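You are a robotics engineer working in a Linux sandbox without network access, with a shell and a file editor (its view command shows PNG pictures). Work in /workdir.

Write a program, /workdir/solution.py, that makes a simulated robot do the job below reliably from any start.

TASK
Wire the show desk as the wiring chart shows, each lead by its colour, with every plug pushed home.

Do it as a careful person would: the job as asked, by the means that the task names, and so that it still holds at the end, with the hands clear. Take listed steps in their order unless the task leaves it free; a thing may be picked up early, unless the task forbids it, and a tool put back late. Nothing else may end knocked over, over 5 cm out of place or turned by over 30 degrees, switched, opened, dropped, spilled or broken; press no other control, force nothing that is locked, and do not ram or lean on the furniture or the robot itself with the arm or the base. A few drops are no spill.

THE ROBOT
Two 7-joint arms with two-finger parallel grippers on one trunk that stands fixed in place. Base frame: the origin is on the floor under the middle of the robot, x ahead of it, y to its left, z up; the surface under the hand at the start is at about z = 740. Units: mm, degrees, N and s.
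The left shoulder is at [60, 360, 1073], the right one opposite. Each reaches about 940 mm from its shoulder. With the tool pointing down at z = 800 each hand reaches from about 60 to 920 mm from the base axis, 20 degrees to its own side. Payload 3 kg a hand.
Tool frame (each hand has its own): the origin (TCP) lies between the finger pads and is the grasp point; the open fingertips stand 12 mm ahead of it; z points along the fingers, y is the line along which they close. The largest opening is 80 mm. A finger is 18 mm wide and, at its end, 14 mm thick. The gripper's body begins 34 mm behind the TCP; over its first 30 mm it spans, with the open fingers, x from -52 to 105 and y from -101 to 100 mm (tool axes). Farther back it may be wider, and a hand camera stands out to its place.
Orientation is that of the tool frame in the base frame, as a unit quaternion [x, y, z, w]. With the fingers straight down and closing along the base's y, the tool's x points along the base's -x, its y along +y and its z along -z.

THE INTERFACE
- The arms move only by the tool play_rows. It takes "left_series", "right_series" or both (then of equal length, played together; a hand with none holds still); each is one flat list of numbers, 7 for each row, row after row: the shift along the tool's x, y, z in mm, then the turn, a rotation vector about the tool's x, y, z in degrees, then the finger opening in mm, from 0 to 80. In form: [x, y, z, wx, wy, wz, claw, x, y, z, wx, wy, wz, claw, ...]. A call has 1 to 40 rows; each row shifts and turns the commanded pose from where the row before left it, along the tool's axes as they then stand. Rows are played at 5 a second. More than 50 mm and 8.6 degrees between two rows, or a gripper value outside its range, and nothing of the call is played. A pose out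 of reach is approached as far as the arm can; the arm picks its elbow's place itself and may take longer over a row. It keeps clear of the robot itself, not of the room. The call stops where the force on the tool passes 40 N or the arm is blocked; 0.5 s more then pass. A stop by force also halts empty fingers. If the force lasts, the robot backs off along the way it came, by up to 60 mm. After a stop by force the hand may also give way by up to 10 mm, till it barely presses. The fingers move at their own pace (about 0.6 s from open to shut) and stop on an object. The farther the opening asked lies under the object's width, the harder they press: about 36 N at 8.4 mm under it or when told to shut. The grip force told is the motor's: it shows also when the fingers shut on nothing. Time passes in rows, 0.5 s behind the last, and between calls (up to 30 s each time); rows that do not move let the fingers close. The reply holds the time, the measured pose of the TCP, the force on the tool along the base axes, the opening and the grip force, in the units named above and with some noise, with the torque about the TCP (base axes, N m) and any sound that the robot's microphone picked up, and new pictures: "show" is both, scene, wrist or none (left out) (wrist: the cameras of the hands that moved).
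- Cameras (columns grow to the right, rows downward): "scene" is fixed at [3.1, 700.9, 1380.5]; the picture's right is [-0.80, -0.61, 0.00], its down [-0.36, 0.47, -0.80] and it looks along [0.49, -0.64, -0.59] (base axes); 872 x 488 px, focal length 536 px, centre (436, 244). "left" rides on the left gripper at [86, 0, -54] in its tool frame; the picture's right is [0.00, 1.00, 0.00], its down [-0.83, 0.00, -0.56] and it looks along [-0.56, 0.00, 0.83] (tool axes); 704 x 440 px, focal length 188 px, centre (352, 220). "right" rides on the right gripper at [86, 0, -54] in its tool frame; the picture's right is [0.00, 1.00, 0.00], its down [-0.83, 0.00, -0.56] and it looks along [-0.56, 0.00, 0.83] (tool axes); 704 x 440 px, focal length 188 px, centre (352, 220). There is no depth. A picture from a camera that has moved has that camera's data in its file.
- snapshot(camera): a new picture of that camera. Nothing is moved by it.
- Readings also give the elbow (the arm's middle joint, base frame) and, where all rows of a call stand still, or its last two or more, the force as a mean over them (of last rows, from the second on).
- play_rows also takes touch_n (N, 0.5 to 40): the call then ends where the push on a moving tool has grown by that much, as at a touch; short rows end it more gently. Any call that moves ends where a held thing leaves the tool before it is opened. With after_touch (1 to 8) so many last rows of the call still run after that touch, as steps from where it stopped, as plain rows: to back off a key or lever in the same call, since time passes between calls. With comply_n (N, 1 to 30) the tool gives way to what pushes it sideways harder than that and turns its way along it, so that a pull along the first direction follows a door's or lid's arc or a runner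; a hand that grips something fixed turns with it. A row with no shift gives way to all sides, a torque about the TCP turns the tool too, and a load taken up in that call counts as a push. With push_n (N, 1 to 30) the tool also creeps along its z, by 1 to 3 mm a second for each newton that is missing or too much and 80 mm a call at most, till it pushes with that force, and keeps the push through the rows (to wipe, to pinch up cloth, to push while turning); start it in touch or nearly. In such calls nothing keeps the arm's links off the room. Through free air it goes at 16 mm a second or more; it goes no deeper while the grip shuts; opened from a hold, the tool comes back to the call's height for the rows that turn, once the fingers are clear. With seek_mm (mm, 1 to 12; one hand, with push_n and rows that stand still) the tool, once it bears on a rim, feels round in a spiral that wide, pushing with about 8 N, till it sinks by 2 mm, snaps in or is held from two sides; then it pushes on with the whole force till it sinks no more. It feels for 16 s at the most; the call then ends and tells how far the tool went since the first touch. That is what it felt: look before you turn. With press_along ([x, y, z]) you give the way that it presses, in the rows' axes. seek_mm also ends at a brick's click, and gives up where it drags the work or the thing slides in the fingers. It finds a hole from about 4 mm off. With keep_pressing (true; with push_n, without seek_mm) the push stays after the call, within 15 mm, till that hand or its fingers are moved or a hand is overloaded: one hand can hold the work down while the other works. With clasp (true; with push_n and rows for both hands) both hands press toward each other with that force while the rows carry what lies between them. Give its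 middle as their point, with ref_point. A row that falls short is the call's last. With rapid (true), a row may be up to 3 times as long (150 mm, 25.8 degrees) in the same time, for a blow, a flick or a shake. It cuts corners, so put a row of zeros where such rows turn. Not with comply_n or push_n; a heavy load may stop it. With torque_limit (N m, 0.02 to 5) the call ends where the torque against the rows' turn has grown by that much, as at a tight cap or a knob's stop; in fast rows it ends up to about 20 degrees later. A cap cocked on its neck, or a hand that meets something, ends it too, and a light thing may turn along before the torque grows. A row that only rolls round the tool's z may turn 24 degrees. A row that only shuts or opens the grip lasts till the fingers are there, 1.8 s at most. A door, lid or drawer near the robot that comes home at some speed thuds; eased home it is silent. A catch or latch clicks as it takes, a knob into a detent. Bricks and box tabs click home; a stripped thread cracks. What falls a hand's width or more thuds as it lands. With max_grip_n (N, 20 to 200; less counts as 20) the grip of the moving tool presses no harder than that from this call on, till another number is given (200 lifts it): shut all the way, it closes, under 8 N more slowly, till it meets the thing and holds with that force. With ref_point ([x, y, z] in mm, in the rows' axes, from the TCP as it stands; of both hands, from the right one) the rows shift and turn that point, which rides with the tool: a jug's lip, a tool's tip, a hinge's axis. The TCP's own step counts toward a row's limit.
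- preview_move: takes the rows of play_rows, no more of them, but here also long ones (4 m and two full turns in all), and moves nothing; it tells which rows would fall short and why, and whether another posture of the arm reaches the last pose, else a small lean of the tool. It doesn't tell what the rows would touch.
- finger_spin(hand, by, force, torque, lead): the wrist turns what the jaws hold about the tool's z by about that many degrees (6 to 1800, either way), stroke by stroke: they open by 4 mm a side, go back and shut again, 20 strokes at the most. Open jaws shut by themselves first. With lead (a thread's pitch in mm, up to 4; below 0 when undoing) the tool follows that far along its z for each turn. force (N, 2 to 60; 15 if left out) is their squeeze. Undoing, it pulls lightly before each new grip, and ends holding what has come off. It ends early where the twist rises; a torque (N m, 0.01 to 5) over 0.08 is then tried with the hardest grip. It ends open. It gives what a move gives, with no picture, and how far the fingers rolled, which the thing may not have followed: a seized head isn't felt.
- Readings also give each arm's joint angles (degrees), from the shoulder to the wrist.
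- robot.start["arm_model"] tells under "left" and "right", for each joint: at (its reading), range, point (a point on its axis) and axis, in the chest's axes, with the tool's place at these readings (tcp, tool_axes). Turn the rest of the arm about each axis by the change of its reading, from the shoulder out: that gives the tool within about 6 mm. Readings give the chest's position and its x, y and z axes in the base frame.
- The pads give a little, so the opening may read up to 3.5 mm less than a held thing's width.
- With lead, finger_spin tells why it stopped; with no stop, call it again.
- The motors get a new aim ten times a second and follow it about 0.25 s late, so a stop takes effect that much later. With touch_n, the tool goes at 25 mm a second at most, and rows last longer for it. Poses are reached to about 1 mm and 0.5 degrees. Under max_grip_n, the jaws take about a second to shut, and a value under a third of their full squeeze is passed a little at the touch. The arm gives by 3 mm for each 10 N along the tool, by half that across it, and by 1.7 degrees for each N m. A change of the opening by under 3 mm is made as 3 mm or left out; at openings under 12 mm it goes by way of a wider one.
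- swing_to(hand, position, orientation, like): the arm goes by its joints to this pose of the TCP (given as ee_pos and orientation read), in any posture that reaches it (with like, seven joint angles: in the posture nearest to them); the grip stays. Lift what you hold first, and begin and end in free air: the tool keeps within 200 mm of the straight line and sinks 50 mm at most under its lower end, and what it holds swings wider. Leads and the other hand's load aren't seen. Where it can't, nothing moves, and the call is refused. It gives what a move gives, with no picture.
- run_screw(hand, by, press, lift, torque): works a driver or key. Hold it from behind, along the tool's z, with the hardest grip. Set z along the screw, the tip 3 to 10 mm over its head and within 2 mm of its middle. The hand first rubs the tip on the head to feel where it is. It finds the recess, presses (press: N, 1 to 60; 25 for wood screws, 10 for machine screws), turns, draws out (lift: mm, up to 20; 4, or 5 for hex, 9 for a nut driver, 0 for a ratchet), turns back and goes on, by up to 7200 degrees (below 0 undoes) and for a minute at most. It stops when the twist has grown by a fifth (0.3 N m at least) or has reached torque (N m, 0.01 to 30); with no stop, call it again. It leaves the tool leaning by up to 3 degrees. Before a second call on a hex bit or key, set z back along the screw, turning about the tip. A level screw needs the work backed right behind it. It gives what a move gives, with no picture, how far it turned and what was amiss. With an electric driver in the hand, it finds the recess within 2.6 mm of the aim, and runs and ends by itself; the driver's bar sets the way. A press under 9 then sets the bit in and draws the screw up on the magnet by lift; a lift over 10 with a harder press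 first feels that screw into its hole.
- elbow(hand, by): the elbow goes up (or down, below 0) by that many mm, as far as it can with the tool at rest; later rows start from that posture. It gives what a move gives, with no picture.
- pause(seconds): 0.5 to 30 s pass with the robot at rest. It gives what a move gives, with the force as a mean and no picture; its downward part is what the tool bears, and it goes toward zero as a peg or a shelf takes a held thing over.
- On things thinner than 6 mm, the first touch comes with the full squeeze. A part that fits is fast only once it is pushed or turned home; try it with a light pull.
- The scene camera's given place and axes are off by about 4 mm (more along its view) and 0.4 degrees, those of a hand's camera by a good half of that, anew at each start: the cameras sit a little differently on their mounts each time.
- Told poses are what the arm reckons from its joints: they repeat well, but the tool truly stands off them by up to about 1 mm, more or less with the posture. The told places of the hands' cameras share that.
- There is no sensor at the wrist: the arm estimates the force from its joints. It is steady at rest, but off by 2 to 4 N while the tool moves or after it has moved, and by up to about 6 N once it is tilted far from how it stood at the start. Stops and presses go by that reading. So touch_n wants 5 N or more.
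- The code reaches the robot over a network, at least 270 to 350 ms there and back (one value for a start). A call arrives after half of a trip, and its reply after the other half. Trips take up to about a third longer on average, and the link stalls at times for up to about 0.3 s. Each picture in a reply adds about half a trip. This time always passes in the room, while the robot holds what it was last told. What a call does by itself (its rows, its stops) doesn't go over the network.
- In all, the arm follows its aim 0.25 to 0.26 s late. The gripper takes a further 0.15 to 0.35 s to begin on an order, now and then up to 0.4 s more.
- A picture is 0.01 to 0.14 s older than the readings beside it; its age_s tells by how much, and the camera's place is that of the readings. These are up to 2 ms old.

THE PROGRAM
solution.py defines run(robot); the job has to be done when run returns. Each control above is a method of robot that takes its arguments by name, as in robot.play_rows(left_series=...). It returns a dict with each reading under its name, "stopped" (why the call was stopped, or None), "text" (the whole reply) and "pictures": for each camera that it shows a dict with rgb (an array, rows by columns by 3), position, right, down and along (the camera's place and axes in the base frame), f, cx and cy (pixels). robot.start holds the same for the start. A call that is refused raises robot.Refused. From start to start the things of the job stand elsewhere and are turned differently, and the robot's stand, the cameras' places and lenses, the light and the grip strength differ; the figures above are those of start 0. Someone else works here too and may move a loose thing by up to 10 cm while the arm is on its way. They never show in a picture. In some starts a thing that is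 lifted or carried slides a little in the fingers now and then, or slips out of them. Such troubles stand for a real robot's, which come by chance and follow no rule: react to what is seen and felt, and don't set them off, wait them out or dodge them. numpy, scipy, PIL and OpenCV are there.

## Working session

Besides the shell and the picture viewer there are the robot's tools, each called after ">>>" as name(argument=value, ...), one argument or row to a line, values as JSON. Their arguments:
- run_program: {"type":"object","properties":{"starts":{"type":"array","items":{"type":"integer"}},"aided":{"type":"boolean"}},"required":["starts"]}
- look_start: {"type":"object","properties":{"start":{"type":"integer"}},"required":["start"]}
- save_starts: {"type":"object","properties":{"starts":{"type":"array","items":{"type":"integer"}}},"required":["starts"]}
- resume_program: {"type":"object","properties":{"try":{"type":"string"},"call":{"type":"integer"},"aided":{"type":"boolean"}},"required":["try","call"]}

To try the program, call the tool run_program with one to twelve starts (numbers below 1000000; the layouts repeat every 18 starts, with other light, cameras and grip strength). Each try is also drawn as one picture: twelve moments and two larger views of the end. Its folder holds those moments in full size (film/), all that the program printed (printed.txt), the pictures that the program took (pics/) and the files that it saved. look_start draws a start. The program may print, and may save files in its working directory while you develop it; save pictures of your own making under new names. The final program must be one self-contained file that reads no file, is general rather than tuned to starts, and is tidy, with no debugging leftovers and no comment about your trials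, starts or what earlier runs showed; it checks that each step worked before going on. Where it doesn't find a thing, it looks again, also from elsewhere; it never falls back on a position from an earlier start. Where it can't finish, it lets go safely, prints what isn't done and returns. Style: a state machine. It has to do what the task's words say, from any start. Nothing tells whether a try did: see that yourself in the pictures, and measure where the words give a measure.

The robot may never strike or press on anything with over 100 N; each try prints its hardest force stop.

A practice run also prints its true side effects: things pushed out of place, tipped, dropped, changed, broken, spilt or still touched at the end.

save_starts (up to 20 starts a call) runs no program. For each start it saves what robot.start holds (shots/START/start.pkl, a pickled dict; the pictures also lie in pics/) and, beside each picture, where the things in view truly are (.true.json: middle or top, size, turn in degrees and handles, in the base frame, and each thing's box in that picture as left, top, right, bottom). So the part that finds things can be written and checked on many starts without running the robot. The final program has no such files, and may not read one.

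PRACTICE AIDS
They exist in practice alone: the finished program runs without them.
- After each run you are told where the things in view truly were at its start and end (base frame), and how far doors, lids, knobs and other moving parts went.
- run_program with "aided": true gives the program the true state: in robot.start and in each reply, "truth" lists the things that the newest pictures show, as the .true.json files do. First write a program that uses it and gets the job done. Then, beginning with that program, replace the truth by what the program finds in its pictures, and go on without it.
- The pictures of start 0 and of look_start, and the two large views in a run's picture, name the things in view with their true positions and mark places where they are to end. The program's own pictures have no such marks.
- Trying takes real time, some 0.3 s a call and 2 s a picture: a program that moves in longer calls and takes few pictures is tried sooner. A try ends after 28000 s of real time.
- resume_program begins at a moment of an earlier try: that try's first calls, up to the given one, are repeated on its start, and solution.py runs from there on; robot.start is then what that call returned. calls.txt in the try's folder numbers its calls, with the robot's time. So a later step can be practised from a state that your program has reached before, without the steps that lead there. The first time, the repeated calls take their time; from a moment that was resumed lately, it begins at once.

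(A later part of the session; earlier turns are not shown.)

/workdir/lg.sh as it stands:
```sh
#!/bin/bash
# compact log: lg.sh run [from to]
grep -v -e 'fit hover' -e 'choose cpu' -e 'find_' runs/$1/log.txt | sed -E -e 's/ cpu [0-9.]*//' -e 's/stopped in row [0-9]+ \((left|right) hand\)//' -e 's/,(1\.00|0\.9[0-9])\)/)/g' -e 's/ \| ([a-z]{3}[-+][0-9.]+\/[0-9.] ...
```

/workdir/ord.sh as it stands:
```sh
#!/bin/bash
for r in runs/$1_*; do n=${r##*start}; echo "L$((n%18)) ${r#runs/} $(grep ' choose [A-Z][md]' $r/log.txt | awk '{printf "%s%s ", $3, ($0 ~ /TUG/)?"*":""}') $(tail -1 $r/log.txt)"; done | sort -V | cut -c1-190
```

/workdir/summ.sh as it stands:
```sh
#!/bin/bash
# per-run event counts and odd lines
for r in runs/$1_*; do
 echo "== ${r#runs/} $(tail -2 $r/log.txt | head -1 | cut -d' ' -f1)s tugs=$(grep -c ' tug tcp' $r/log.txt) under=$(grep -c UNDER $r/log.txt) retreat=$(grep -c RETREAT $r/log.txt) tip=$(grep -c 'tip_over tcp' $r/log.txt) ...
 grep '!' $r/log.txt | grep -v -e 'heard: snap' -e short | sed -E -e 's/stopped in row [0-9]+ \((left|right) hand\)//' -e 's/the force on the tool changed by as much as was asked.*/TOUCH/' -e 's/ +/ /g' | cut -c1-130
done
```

>>> run_program(
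  starts=[145,146,149,151,153,155,156,157,158,159,160,161],
)

```text
start 145: the program ran to its end; ended at 925 s after 390 calls; force stops 0; side effects: none; picture: runs/039_start145/film.png
truly, at the start (base frame, mm): yellow lead middle [386.0, 191.0, 744.0]; yellow plug middle [508.0, 209.0, 746.0], turned -97.0 degrees; yellow plug middle [513.0, 150.0, 746.0], turned -93.0 degrees; green lead middle [363.0, 262.0, 744.0]; green plug middle [490.0, 310.0, 747.0], turned -79.0 degrees; green plug middle [485.0, 253.0, 747.0], turned -82.0 degrees; red lead middle [398.0, -25.0, 743.0]; red plug middle [502.0, 56.0, 747.0], turned -65.0 degrees; red plug middle [527.0, 2.0, 747.0], turned -65.0 degrees; orange lead middle [313.0, -148.0, 744.0]; orange plug middle [447.0, -145.0, 746.0], turned -102.0 degrees; orange plug middle [421.0, -202.0, 747.0], turned -99.0 degrees; black lead middle [408.0, -154.0, 744.0]; black plug middle [507.0, -70.0, 746.0], turned -62.0 degrees; black plug middle [532.0, -125.0, 746.0], turned -64.0 degrees; blue lead middle [425.0, -259.0, 743.0]
truly, at the end (base frame, mm): yellow lead middle [475.0, 219.0, 755.0]; yellow plug middle [580.0, 346.0, 772.0], turned -88.0 degrees; yellow plug middle [580.0, 90.0, 772.0], turned -90.0 degrees; green lead middle [473.0, 176.0, 755.0]; green plug middle [582.0, 301.0, 772.0], turned -90.0 degrees; green plug middle [582.0, 52.0, 772.0], turned -91.0 degrees; red lead middle [473.0, 114.0, 756.0]; red plug middle [591.0, 210.0, 772.0], turned -90.0 degrees; red plug middle [591.0, 14.0, 772.0], turned -90.0 degrees; orange lead middle [465.0, -117.0, 754.0]; orange plug middle [580.0, -24.0, 771.0], turned -89.0 degrees; orange plug middle [580.0, -215.0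, 772.0], turned -90.0 degrees; black lead middle [472.0, -181.0, 754.0]; black plug middle [581.0, -62.0, 772.0], turned -90.0 degrees; black plug middle [581.0, -305.0, 772.0], turned -90.0 degrees; blue lead middle [474.0, -268.0, 755.0]
left: []

start 146: the program ran to its end; ended at 893 s after 396 calls; force stops 0; side effects: none; picture: runs/039_start146/film.png
truly, at the start (base frame, mm): yellow lead middle [404.0, 132.0, 743.0]; yellow plug middle [523.0, 179.0, 746.0], turned -82.0 degrees; yellow plug middle [532.0, 120.0, 746.0], turned -82.0 degrees; green lead middle [314.0, 254.0, 743.0]; green plug middle [433.0, 306.0, 747.0], turned -80.0 degrees; green plug middle [444.0, 247.0, 747.0], turned -80.0 degrees; red lead middle [363.0, 35.0, 744.0]; red plug middle [490.0, 76.0, 747.0], turned -83.0 degrees; red plug middle [491.0, 14.0, 747.0], turned -88.0 degrees; orange lead middle [326.0, -247.0, 745.0]; orange plug middle [414.0, -154.0, 746.0], turned -59.0 degrees; orange plug middle [447.0, -205.0, 746.0], turned -56.0 degrees; black lead middle [380.0, -42.0, 743.0]; black plug middle [508.0, -42.0, 746.0], turned -103.0 degrees; black plug middle [495.0, -101.0, 746.0], turned -104.0 degrees; blue lead middle [397.0, -240.0, 743.0]
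truly, at the end (base frame, mm): yellow lead middle [477.0, 216.0, 754.0]; yellow plug middle [580.0, 347.0, 772.0], turned -88.0 degrees; yellow plug middle [580.0, 90.0, 772.0], turned -91.0 degrees; green lead middle [473.0, 178.0, 754.0]; green plug middle [582.0, 301.0, 772.0], turned -90.0 degrees; green plug middle [582.0, 52.0, 772.0], turned -91.0 degrees; red lead middle [473.0, 114.0, 756.0]; red plug middle [591.0, 210.0, 772.0], turned -90.0 degrees; red plug middle [591.0, 14.0, 772.0], turned -90.0 degrees; orange lead middle [465.0, -121.0, 754.0]; orange plug middle [580.0, -24.0, 772.0], turned -90.0 degrees; orange plug middle [581.0, -215.0, 772.0], turned -90.0 degrees; black lead middle [472.0, -183.0, 756.0]; black plug middle [581.0, -62.0, 772.0], turned -90.0 degrees; black plug middle [581.0, -305.0, 772.0], turned -90.0 degrees; blue lead middle [474.0, -265.0, 755.0]
left: []

start 149: the program ran to its end; ended at 1156 s after 488 calls; force stops 0; side effects: none; picture: runs/039_start149/film.png
truly, at the start (base frame, mm): yellow lead middle [332.0, 117.0, 744.0]; yellow plug middle [440.0, 187.0, 746.0], turned -70.0 degrees; yellow plug middle [458.0, 131.0, 746.0], turned -75.0 degrees; green lead middle [422.0, 337.0, 743.0]; green plug middle [548.0, 367.0, 747.0], turned -90.0 degrees; green plug middle [548.0, 307.0, 747.0], turned -90.0 degrees; red lead middle [352.0, 69.0, 745.0]; red plug middle [481.0, 54.0, 747.0], turned -105.0 degrees; red plug middle [467.0, 9.0, 747.0], turned -105.0 degrees; orange lead middle [371.0, -157.0, 743.0]; orange plug middle [498.0, -168.0, 745.0], turned -108.0 degrees; orange plug middle [479.0, -225.0, 745.0], turned -108.0 degrees; black lead middle [371.0, -33.0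, 743.0]; black plug middle [499.0, -44.0, 746.0], turned -109.0 degrees; black plug middle [479.0, -101.0, 746.0], turned -109.0 degrees; blue lead middle [409.0, -342.0, 743.0]
truly, at the end (base frame, mm): yellow lead middle [483.0, 214.0, 760.0]; yellow plug middle [580.0, 347.0, 772.0], turned -89.0 degrees; yellow plug middle [580.0, 90.0, 772.0], turned -91.0 degrees; green lead middle [474.0, 185.0, 755.0]; green plug middle [582.0, 301.0, 772.0], turned -90.0 degrees; green plug middle [582.0, 52.0, 772.0], turned -91.0 degrees; red lead middle [473.0, 114.0, 756.0]; red plug middle [591.0, 210.0, 772.0], turned -90.0 degrees; red plug middle [591.0, 14.0, 772.0], turned -90.0 degrees; orange lead middle [465.0, -120.0, 754.0]; orange plug middle [580.0, -24.0, 772.0], turned -90.0 degrees; orange plug middle [581.0, -215.0, 772.0], turned -90.0 degrees; black lead middle [472.0, -183.0, 756.0]; black plug middle [581.0, -62.0, 772.0], turned -90.0 degrees; black plug middle [581.0, -305.0, 772.0], turned -90.0 degrees; blue lead middle [474.0, -266.0, 755.0]
left: []

start 151: the program ran to its end; ended at 854 s after 365 calls; force stops 0; side effects: none; picture: runs/039_start151/film.png
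truly, at the start (base frame, mm): yellow lead middle [353.0, 236.0, 744.0]; yellow plug middle [483.0, 223.0, 746.0], turned -103.0 degrees; yellow plug middle [460.0, 171.0, 746.0], turned -107.0 degrees; green lead middle [357.0, 303.0, 744.0]; green plug middle [462.0, 377.0, 747.0], turned -67.0 degrees; green plug middle [487.0, 322.0, 747.0], turned -70.0 degrees; red lead middle [343.0, 112.0, 745.0]; red plug middle [462.0, 148.0, 749.0], turned 115.0 degrees; red plug middle [466.0, 95.0, 747.0], turned 76.0 degrees; orange lead middle [388.0, -136.0, 743.0]; orange plug middle [516.0, -145.0, 745.0], turned -108.0 degrees; orange plug middle [497.0, -202.0, 745.0], turned -108.0 degrees; black lead middle [419.0, -1.0, 743.0]; black plug middle [547.0, -6.0, 746.0], turned -106.0 degrees; black plug middle [532.0, -64.0, 746.0], turned -106.0 degrees; blue lead middle [380.0, -232.0, 743.0]
truly, at the end (base frame, mm): yellow lead middle [475.0, 270.0, 755.0]; yellow plug middle [580.0, 397.0, 772.0], turned -89.0 degrees; yellow plug middle [580.0, 140.0, 772.0], turned -90.0 degrees; green lead middle [473.0, 226.0, 755.0]; green plug middle [582.0, 351.0, 772.0], turned -90.0 degrees; green plug middle [582.0, 102.0, 772.0], turned -91.0 degrees; red lead middle [473.0, 162.0, 759.0]; red plug middle [591.0, 64.0, 772.0], turned 90.0 degrees; red plug middle [591.0, 260.0, 772.0], turned 90.0 degrees; orange lead middle [465.0, -70.0, 754.0]; orange plug middle [580.0, 26.0, 772.0], turned -90.0 degrees; orange plug middle [580.0, -164.0, 772.0], turned -91.0 degrees; black lead middle [472.0, -132.0, 756.0]; black plug middle [581.0, -12.0, 772.0], turned -90.0 degrees; black plug middle [581.0, -255.0, 772.0], turned -90.0 degrees; blue lead middle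 [474.0, -215.0, 755.0]
left: []

start 153: the program ran to its end; ended at 880 s after 373 calls; force stops 0; side effects: none; picture: runs/039_start153/film.png
truly, at the start (base frame, mm): yellow lead middle [396.0, 242.0, 743.0]; yellow plug middle [517.0, 282.0, 746.0], turned -85.0 degrees; yellow plug middle [522.0, 222.0, 746.0], turned -85.0 degrees; green lead middle [389.0, 365.0, 743.0]; green plug middle [518.0, 383.0, 747.0], turned -95.0 degrees; green plug middle [512.0, 323.0, 747.0], turned -95.0 degrees; red lead middle [456.0, 119.0, 743.0]; red plug middle [584.0, 148.0, 747.0], turned -91.0 degrees; red plug middle [583.0, 88.0, 747.0], turned -90.0 degrees; orange lead middle [382.0, -75.0, 743.0]; orange plug middle [507.0, -49.0, 745.0], turned -92.0 degrees; orange plug middle [505.0, -109.0, 745.0], turned -92.0 degrees; black lead middle [468.0, 2.0, 743.0]; black plug middle [595.0, 4.0, 746.0], turned -100.0 degrees; black plug middle [585.0, -55.0, 746.0], turned -100.0 degrees; blue lead middle [420.0, -260.0, 743.0]
truly, at the end (base frame, mm): yellow lead middle [527.0, 304.0, 755.0]; yellow plug middle [630.0, 446.0, 772.0], turned -88.0 degrees; yellow plug middle [630.0, 190.0, 772.0], turned -90.0 degrees; green lead middle [525.0, 280.0, 756.0]; green plug middle [632.0, 401.0, 773.0], turned -90.0 degrees; green plug middle [632.0, 153.0, 772.0], turned -91.0 degrees; red lead middle [531.0, 194.0, 757.0]; red plug middle [641.0, 310.0, 772.0], turned -90.0 degrees; red plug middle [641.0, 114.0, 772.0], turned -90.0 degrees; orange lead middle [519.0, -27.0, 755.0]; orange plug middle [630.0, 76.0, 772.0], turned -89.0 degrees; orange plug middle [631.0, -115.0, 772.0], turned -90.0 degrees; black lead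 middle [524.0, -71.0, 754.0]; black plug middle [631.0, 38.0, 772.0], turned -90.0 degrees; black plug middle [631.0, -205.0, 772.0], turned -90.0 degrees; blue lead middle [524.0, -165.0, 756.0]
left: []

start 155: the program ran to its end; ended at 746 s after 324 calls; force stops 0; side effects: none; picture: runs/039_start155/film.png
truly, at the start (base frame, mm): yellow lead middle [318.0, 252.0, 743.0]; yellow plug middle [441.0, 216.0, 746.0], turned -120.0 degrees; yellow plug middle [411.0, 164.0, 746.0], turned -120.0 degrees; green lead middle [345.0, 355.0, 743.0]; green plug middle [468.0, 397.0, 747.0], turned -85.0 degrees; green plug middle [474.0, 337.0, 747.0], turned -84.0 degrees; red lead middle [340.0, 58.0, 743.0]; red plug middle [468.0, 86.0, 747.0], turned -91.0 degrees; red plug middle [467.0, 26.0, 747.0], turned -91.0 degrees; orange lead middle [355.0, -142.0, 743.0]; orange plug middle [482.0, -152.0, 745.0], turned -107.0 degrees; orange plug middle [464.0, -209.0, 745.0], turned -109.0 degrees; black lead middle [298.0, -92.0, 744.0]; black plug middle [410.0, -22.0, 746.0], turned -66.0 degrees; black plug middle [414.0, -62.0, 746.0], turned -68.0 degrees; blue lead middle [320.0, -254.0, 743.0]
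truly, at the end (base frame, mm): yellow lead middle [429.0, 261.0, 756.0]; yellow plug middle [530.0, 397.0, 772.0], turned -89.0 degrees; yellow plug middle [530.0, 141.0, 772.0], turned -92.0 degrees; green lead middle [423.0, 230.0, 753.0]; green plug middle [532.0, 351.0, 772.0], turned -90.0 degrees; green plug middle [532.0, 102.0, 772.0], turned -91.0 degrees; red lead middle [423.0, 165.0, 757.0]; red plug middle [541.0, 260.0, 772.0], turned -90.0 degrees; red plug middle [541.0, 64.0, 772.0], turned -90.0 degrees; orange lead middle [415.0, -70.0, 754.0]; orange plug middle [530.0, 26.0, 772.0], turned -90.0 degrees; orange plug middle [530.0, -165.0, 772.0], turned -90.0 degrees; black lead middle [422.0, -132.0, 754.0]; black plug middle [531.0, -12.0, 772.0], turned -89.0 degrees; black plug middle [531.0, -255.0, 772.0], turned -90.0 degrees; blue lead middle [424.0, -215.0, 756.0]
left: []

start 156: the program ran to its end; ended at 953 s after 399 calls; force stops 0; side effects: none; picture: runs/039_start156/film.png
truly, at the start (base frame, mm): yellow lead middle [410.0, 52.0, 743.0]; yellow plug middle [527.0, 103.0, 746.0], turned -80.0 degrees; yellow plug middle [537.0, 44.0, 746.0], turned -80.0 degrees; green lead middle [433.0, 206.0, 743.0]; green plug middle [560.0, 231.0, 747.0], turned -92.0 degrees; green plug middle [558.0, 171.0, 747.0], turned -92.0 degrees; red lead middle [512.0, -8.0, 743.0]; red plug middle [641.0, 16.0, 747.0], turned -93.0 degrees; red plug middle [638.0, -44.0, 747.0], turned -92.0 degrees; orange lead middle [408.0, -290.0, 743.0]; orange plug middle [513.0, -217.0, 745.0], turned -69.0 degrees; orange plug middle [535.0, -273.0, 745.0], turned -70.0 degrees; black lead middle [443.0, -123.0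, 743.0]; black plug middle [566.0, -85.0, 746.0], turned -86.0 degrees; black plug middle [570.0, -145.0, 746.0], turned -86.0 degrees; blue lead middle [401.0, -348.0, 743.0]
truly, at the end (base frame, mm): yellow lead middle [575.0, 170.0, 757.0]; yellow plug middle [680.0, 298.0, 772.0], turned -92.0 degrees; yellow plug middle [680.0, 40.0, 772.0], turned -90.0 degrees; green lead middle [573.0, 126.0, 755.0]; green plug middle [682.0, 251.0, 772.0], turned -90.0 degrees; green plug middle [682.0, 2.0, 772.0], turned -90.0 degrees; red lead middle [574.0, 64.0, 755.0]; red plug middle [691.0, 160.0, 772.0], turned -90.0 degrees; red plug middle [691.0, -36.0, 772.0], turned -90.0 degrees; orange lead middle [565.0, -172.0, 753.0]; orange plug middle [680.0, -74.0, 772.0], turned -88.0 degrees; orange plug middle [680.0, -265.0, 772.0], turned -89.0 degrees; black lead middle [584.0, -210.0, 755.0]; black plug middle [681.0, -112.0, 772.0], turned -90.0 degrees; black plug middle [681.0, -355.0, 772.0], turned -91.0 degrees; blue lead middle [577.0, -310.0, 754.0]
left: []

start 157: the program ran to its end; ended at 859 s after 378 calls; force stops 0; side effects: none; picture: runs/039_start157/film.png
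truly, at the start (base frame, mm): yellow lead middle [374.0, 105.0, 744.0]; yellow plug middle [503.0, 101.0, 746.0], turned -109.0 degrees; yellow plug middle [485.0, 42.0, 746.0], turned -103.0 degrees; green lead middle [356.0, 136.0, 745.0]; green plug middle [441.0, 230.0, 747.0], turned -57.0 degrees; green plug middle [479.0, 185.0, 747.0], turned -56.0 degrees; red lead middle [383.0, -40.0, 743.0]; red plug middle [513.0, -29.0, 747.0], turned -98.0 degrees; red plug middle [505.0, -88.0, 747.0], turned -98.0 degrees; orange lead middle [401.0, -348.0, 744.0]; orange plug middle [506.0, -276.0, 745.0], turned -68.0 degrees; orange plug middle [529.0, -331.0, 745.0], turned -68.0 degrees; black lead middle [400.0, -138.0, 743.0]; black plug middle [527.0, -156.0, 746.0], turned -112.0 degrees; black plug middle [505.0, -212.0, 746.0], turned -112.0 degrees; blue lead middle [313.0, -361.0, 743.0]
truly, at the end (base frame, mm): yellow lead middle [475.0, 121.0, 754.0]; yellow plug middle [580.0, 247.0, 772.0], turned -90.0 degrees; yellow plug middle [580.0, -10.0, 772.0], turned -90.0 degrees; green lead middle [473.0, 75.0, 757.0]; green plug middle [582.0, 201.0, 772.0], turned -90.0 degrees; green plug middle [582.0, -48.0, 772.0], turned -90.0 degrees; red lead middle [474.0, 14.0, 755.0]; red plug middle [591.0, 110.0, 772.0], turned -90.0 degrees; red plug middle [591.0, -86.0, 772.0], turned -90.0 degrees; orange lead middle [470.0, -236.0, 753.0]; orange plug middle [580.0, -124.0, 772.0], turned -90.0 degrees; orange plug middle [580.0, -315.0, 772.0], turned -90.0 degrees; black lead middle [472.0, -284.0, 754.0]; black plug middle [581.0, -162.0, 772.0], turned -90.0 degrees; black plug middle [581.0, -405.0, 772.0], turned -90.0 degrees; blue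 lead middle [476.0, -369.0, 756.0]
left: []

start 158: the program ran to its end; ended at 986 s after 421 calls; force stops 0; side effects: none; picture: runs/039_start158/film.png
truly, at the start (base frame, mm): yellow lead middle [483.0, -16.0, 744.0]; yellow plug middle [561.0, 85.0, 746.0], turned -53.0 degrees; yellow plug middle [598.0, 38.0, 746.0], turned -51.0 degrees; green lead middle [424.0, 160.0, 743.0]; green plug middle [548.0, 201.0, 747.0], turned -85.0 degrees; green plug middle [553.0, 141.0, 747.0], turned -85.0 degrees; red lead middle [429.0, -48.0, 745.0]; red plug middle [560.0, -25.0, 747.0], turned -91.0 degrees; red plug middle [554.0, -85.0, 747.0], turned -98.0 degrees; orange lead middle [427.0, -335.0, 743.0]; orange plug middle [553.0, -312.0, 745.0], turned -93.0 degrees; orange plug middle [550.0, -372.0, 745.0], turned -93.0 degrees; black lead middle [418.0, -190.0, 743.0]; black plug middle [541.0, -152.0, 746.0], turned -86.0 degrees; black plug middle [545.0, -212.0, 746.0], turned -86.0 degrees; blue lead middle [349.0, -347.0, 743.0]
truly, at the end (base frame, mm): yellow lead middle [528.0, 114.0, 753.0]; yellow plug middle [630.0, 247.0, 772.0], turned -90.0 degrees; yellow plug middle [630.0, -10.0, 773.0], turned -91.0 degrees; green lead middle [523.0, 75.0, 754.0]; green plug middle [632.0, 201.0, 772.0], turned -90.0 degrees; green plug middle [632.0, -48.0, 772.0], turned -91.0 degrees; red lead middle [524.0, 11.0, 756.0]; red plug middle [641.0, 110.0, 772.0], turned -90.0 degrees; red plug middle [641.0, -86.0, 772.0], turned -90.0 degrees; orange lead middle [516.0, -229.0, 752.0]; orange plug middle [630.0, -124.0, 772.0], turned -90.0 degrees; orange plug middle [630.0, -315.0, 771.0], turned -91.0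 degrees; black lead middle [541.0, -315.0, 754.0]; black plug middle [631.0, -162.0, 772.0], turned -90.0 degrees; black plug middle [631.0, -405.0, 772.0], turned -91.0 degrees; blue lead middle [524.0, -366.0, 755.0]
left: []

start 159: the program ran to its end; ended at 1002 s after 424 calls; force stops 0; side effects: none; picture: runs/039_start159/film.png
truly, at the start (base frame, mm): yellow lead middle [428.0, 41.0, 745.0]; yellow plug middle [527.0, 123.0, 746.0], turned -65.0 degrees; yellow plug middle [553.0, 69.0, 746.0], turned -64.0 degrees; green lead middle [389.0, 245.0, 743.0]; green plug middle [518.0, 254.0, 747.0], turned -99.0 degrees; green plug middle [509.0, 194.0, 747.0], turned -99.0 degrees; red lead middle [444.0, -7.0, 743.0]; red plug middle [572.0, 24.0, 747.0], turned -89.0 degrees; red plug middle [572.0, -36.0, 747.0], turned -90.0 degrees; orange lead middle [419.0, -284.0, 743.0]; orange plug middle [542.0, -249.0, 745.0], turned -88.0 degrees; orange plug middle [544.0, -309.0, 745.0], turned -88.0 degrees; black lead middle [463.0, -116.0, 743.0]; black plug middle [590.0, -131.0, 746.0], turned -110.0 degrees; black plug middle [569.0, -188.0, 746.0], turned -110.0 degrees; blue lead middle [355.0, -409.0, 743.0]
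truly, at the end (base frame, mm): yellow lead middle [527.0, 171.0, 752.0]; yellow plug middle [630.0, 297.0, 772.0], turned -90.0 degrees; yellow plug middle [630.0, 40.0, 772.0], turned -90.0 degrees; green lead middle [522.0, 126.0, 756.0]; green plug middle [632.0, 251.0, 772.0], turned -90.0 degrees; green plug middle [632.0, 2.0, 772.0], turned -91.0 degrees; red lead middle [524.0, 63.0, 755.0]; red plug middle [641.0, 160.0, 772.0], turned -90.0 degrees; red plug middle [641.0, -36.0, 772.0], turned -90.0 degrees; orange lead middle [515.0, -168.0, 754.0]; orange plug middle [630.0, -74.0, 772.0], turned -90.0 degrees; orange plug middle [631.0, -265.0, 772.0], turned -90.0 degrees; black lead middle [583.0, -235.0, 753.0]; black plug middle [630.0, -112.0, 771.0], turned -90.0 degrees; black plug middle [631.0, -355.0, 772.0], turned -90.0 degrees; blue lead middle [524.0, -315.0, 755.0]
left: []

start 160: the program ran to its end; ended at 957 s after 406 calls; force stops 0; side effects: none; picture: runs/039_start160/film.png
truly, at the start (base frame, mm): yellow lead middle [524.0, 116.0, 743.0]; yellow plug middle [630.0, 188.0, 746.0], turned -69.0 degrees; yellow plug middle [651.0, 132.0, 746.0], turned -69.0 degrees; green lead middle [442.0, 250.0, 743.0]; green plug middle [553.0, 318.0, 747.0], turned -72.0 degrees; green plug middle [572.0, 261.0, 747.0], turned -72.0 degrees; red lead middle [495.0, 29.0, 743.0]; red plug middle [616.0, 80.0, 747.0], turned -81.0 degrees; red plug middle [626.0, 21.0, 747.0], turned -81.0 degrees; orange lead middle [460.0, -178.0, 743.0]; orange plug middle [588.0, -189.0, 745.0], turned -109.0 degrees; orange plug middle [568.0, -246.0, 745.0], turned -108.0 degrees; black lead middle [506.0, -77.0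, 743.0]; black plug middle [622.0, -23.0, 746.0], turned -79.0 degrees; black plug middle [634.0, -82.0, 746.0], turned -79.0 degrees; blue lead middle [469.0, -299.0, 743.0]
truly, at the end (base frame, mm): yellow lead middle [575.0, 215.0, 754.0]; yellow plug middle [680.0, 347.0, 772.0], turned -90.0 degrees; yellow plug middle [680.0, 90.0, 772.0], turned -90.0 degrees; green lead middle [578.0, 181.0, 755.0]; green plug middle [682.0, 301.0, 772.0], turned -90.0 degrees; green plug middle [682.0, 52.0, 772.0], turned -91.0 degrees; red lead middle [573.0, 114.0, 756.0]; red plug middle [691.0, 210.0, 772.0], turned -90.0 degrees; red plug middle [691.0, 14.0, 772.0], turned -90.0 degrees; orange lead middle [569.0, -126.0, 755.0]; orange plug middle [680.0, -24.0, 772.0], turned -89.0 degrees; orange plug middle [681.0, -215.0, 772.0], turned -90.0 degrees; black lead middle [574.0, -173.0, 754.0]; black plug middle [681.0, -62.0, 772.0], turned -90.0 degrees; black plug middle [681.0, -304.0, 772.0], turned -91.0 degrees; blue lead middle [574.0, -265.0, 756.0]
left: []

start 161: the program ran to its end; ended at 728 s after 323 calls; force stops 0; side effects: none; picture: runs/039_start161/film.png
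truly, at the start (base frame, mm): yellow lead middle [294.0, 192.0, 744.0]; yellow plug middle [415.0, 150.0, 746.0], turned -123.0 degrees; yellow plug middle [383.0, 100.0, 746.0], turned -123.0 degrees; green lead middle [352.0, 261.0, 743.0]; green plug middle [467.0, 327.0, 747.0], turned -72.0 degrees; green plug middle [481.0, 268.0, 747.0], turned -73.0 degrees; red lead middle [359.0, 48.0, 743.0]; red plug middle [480.0, 104.0, 747.0], turned -86.0 degrees; red plug middle [484.0, 43.0, 747.0], turned -86.0 degrees; orange lead middle [358.0, -197.0, 743.0]; orange plug middle [485.0, -212.0, 745.0], turned -110.0 degrees; orange plug middle [464.0, -268.0, 745.0], turned -110.0 degrees; black lead middle [348.0, -101.0, 743.0]; black plug middle [471.0, -67.0, 746.0], turned -88.0 degrees; black plug middle [473.0, -127.0, 746.0], turned -88.0 degrees; blue lead middle [339.0, -409.0, 743.0]
truly, at the end (base frame, mm): yellow lead middle [426.0, 213.0, 755.0]; yellow plug middle [530.0, 347.0, 772.0], turned -90.0 degrees; yellow plug middle [530.0, 90.0, 772.0], turned -91.0 degrees; green lead middle [425.0, 184.0, 754.0]; green plug middle [532.0, 301.0, 772.0], turned -90.0 degrees; green plug middle [532.0, 52.0, 772.0], turned -91.0 degrees; red lead middle [425.0, 109.0, 755.0]; red plug middle [541.0, 210.0, 772.0], turned -90.0 degrees; red plug middle [541.0, 14.0, 772.0], turned -90.0 degrees; orange lead middle [415.0, -121.0, 754.0]; orange plug middle [530.0, -24.0, 772.0], turned -90.0 degrees; orange plug middle [530.0, -215.0, 772.0], turned -90.0 degrees; black lead middle [423.0, -182.0, 754.0]; black plug middle [531.0, -62.0, 772.0], turned -90.0 degrees; black plug middle [531.0, -305.0, 772.0], turned -90.0 degrees; blue lead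 middle [424.0, -264.0, 756.0]
left: []
```

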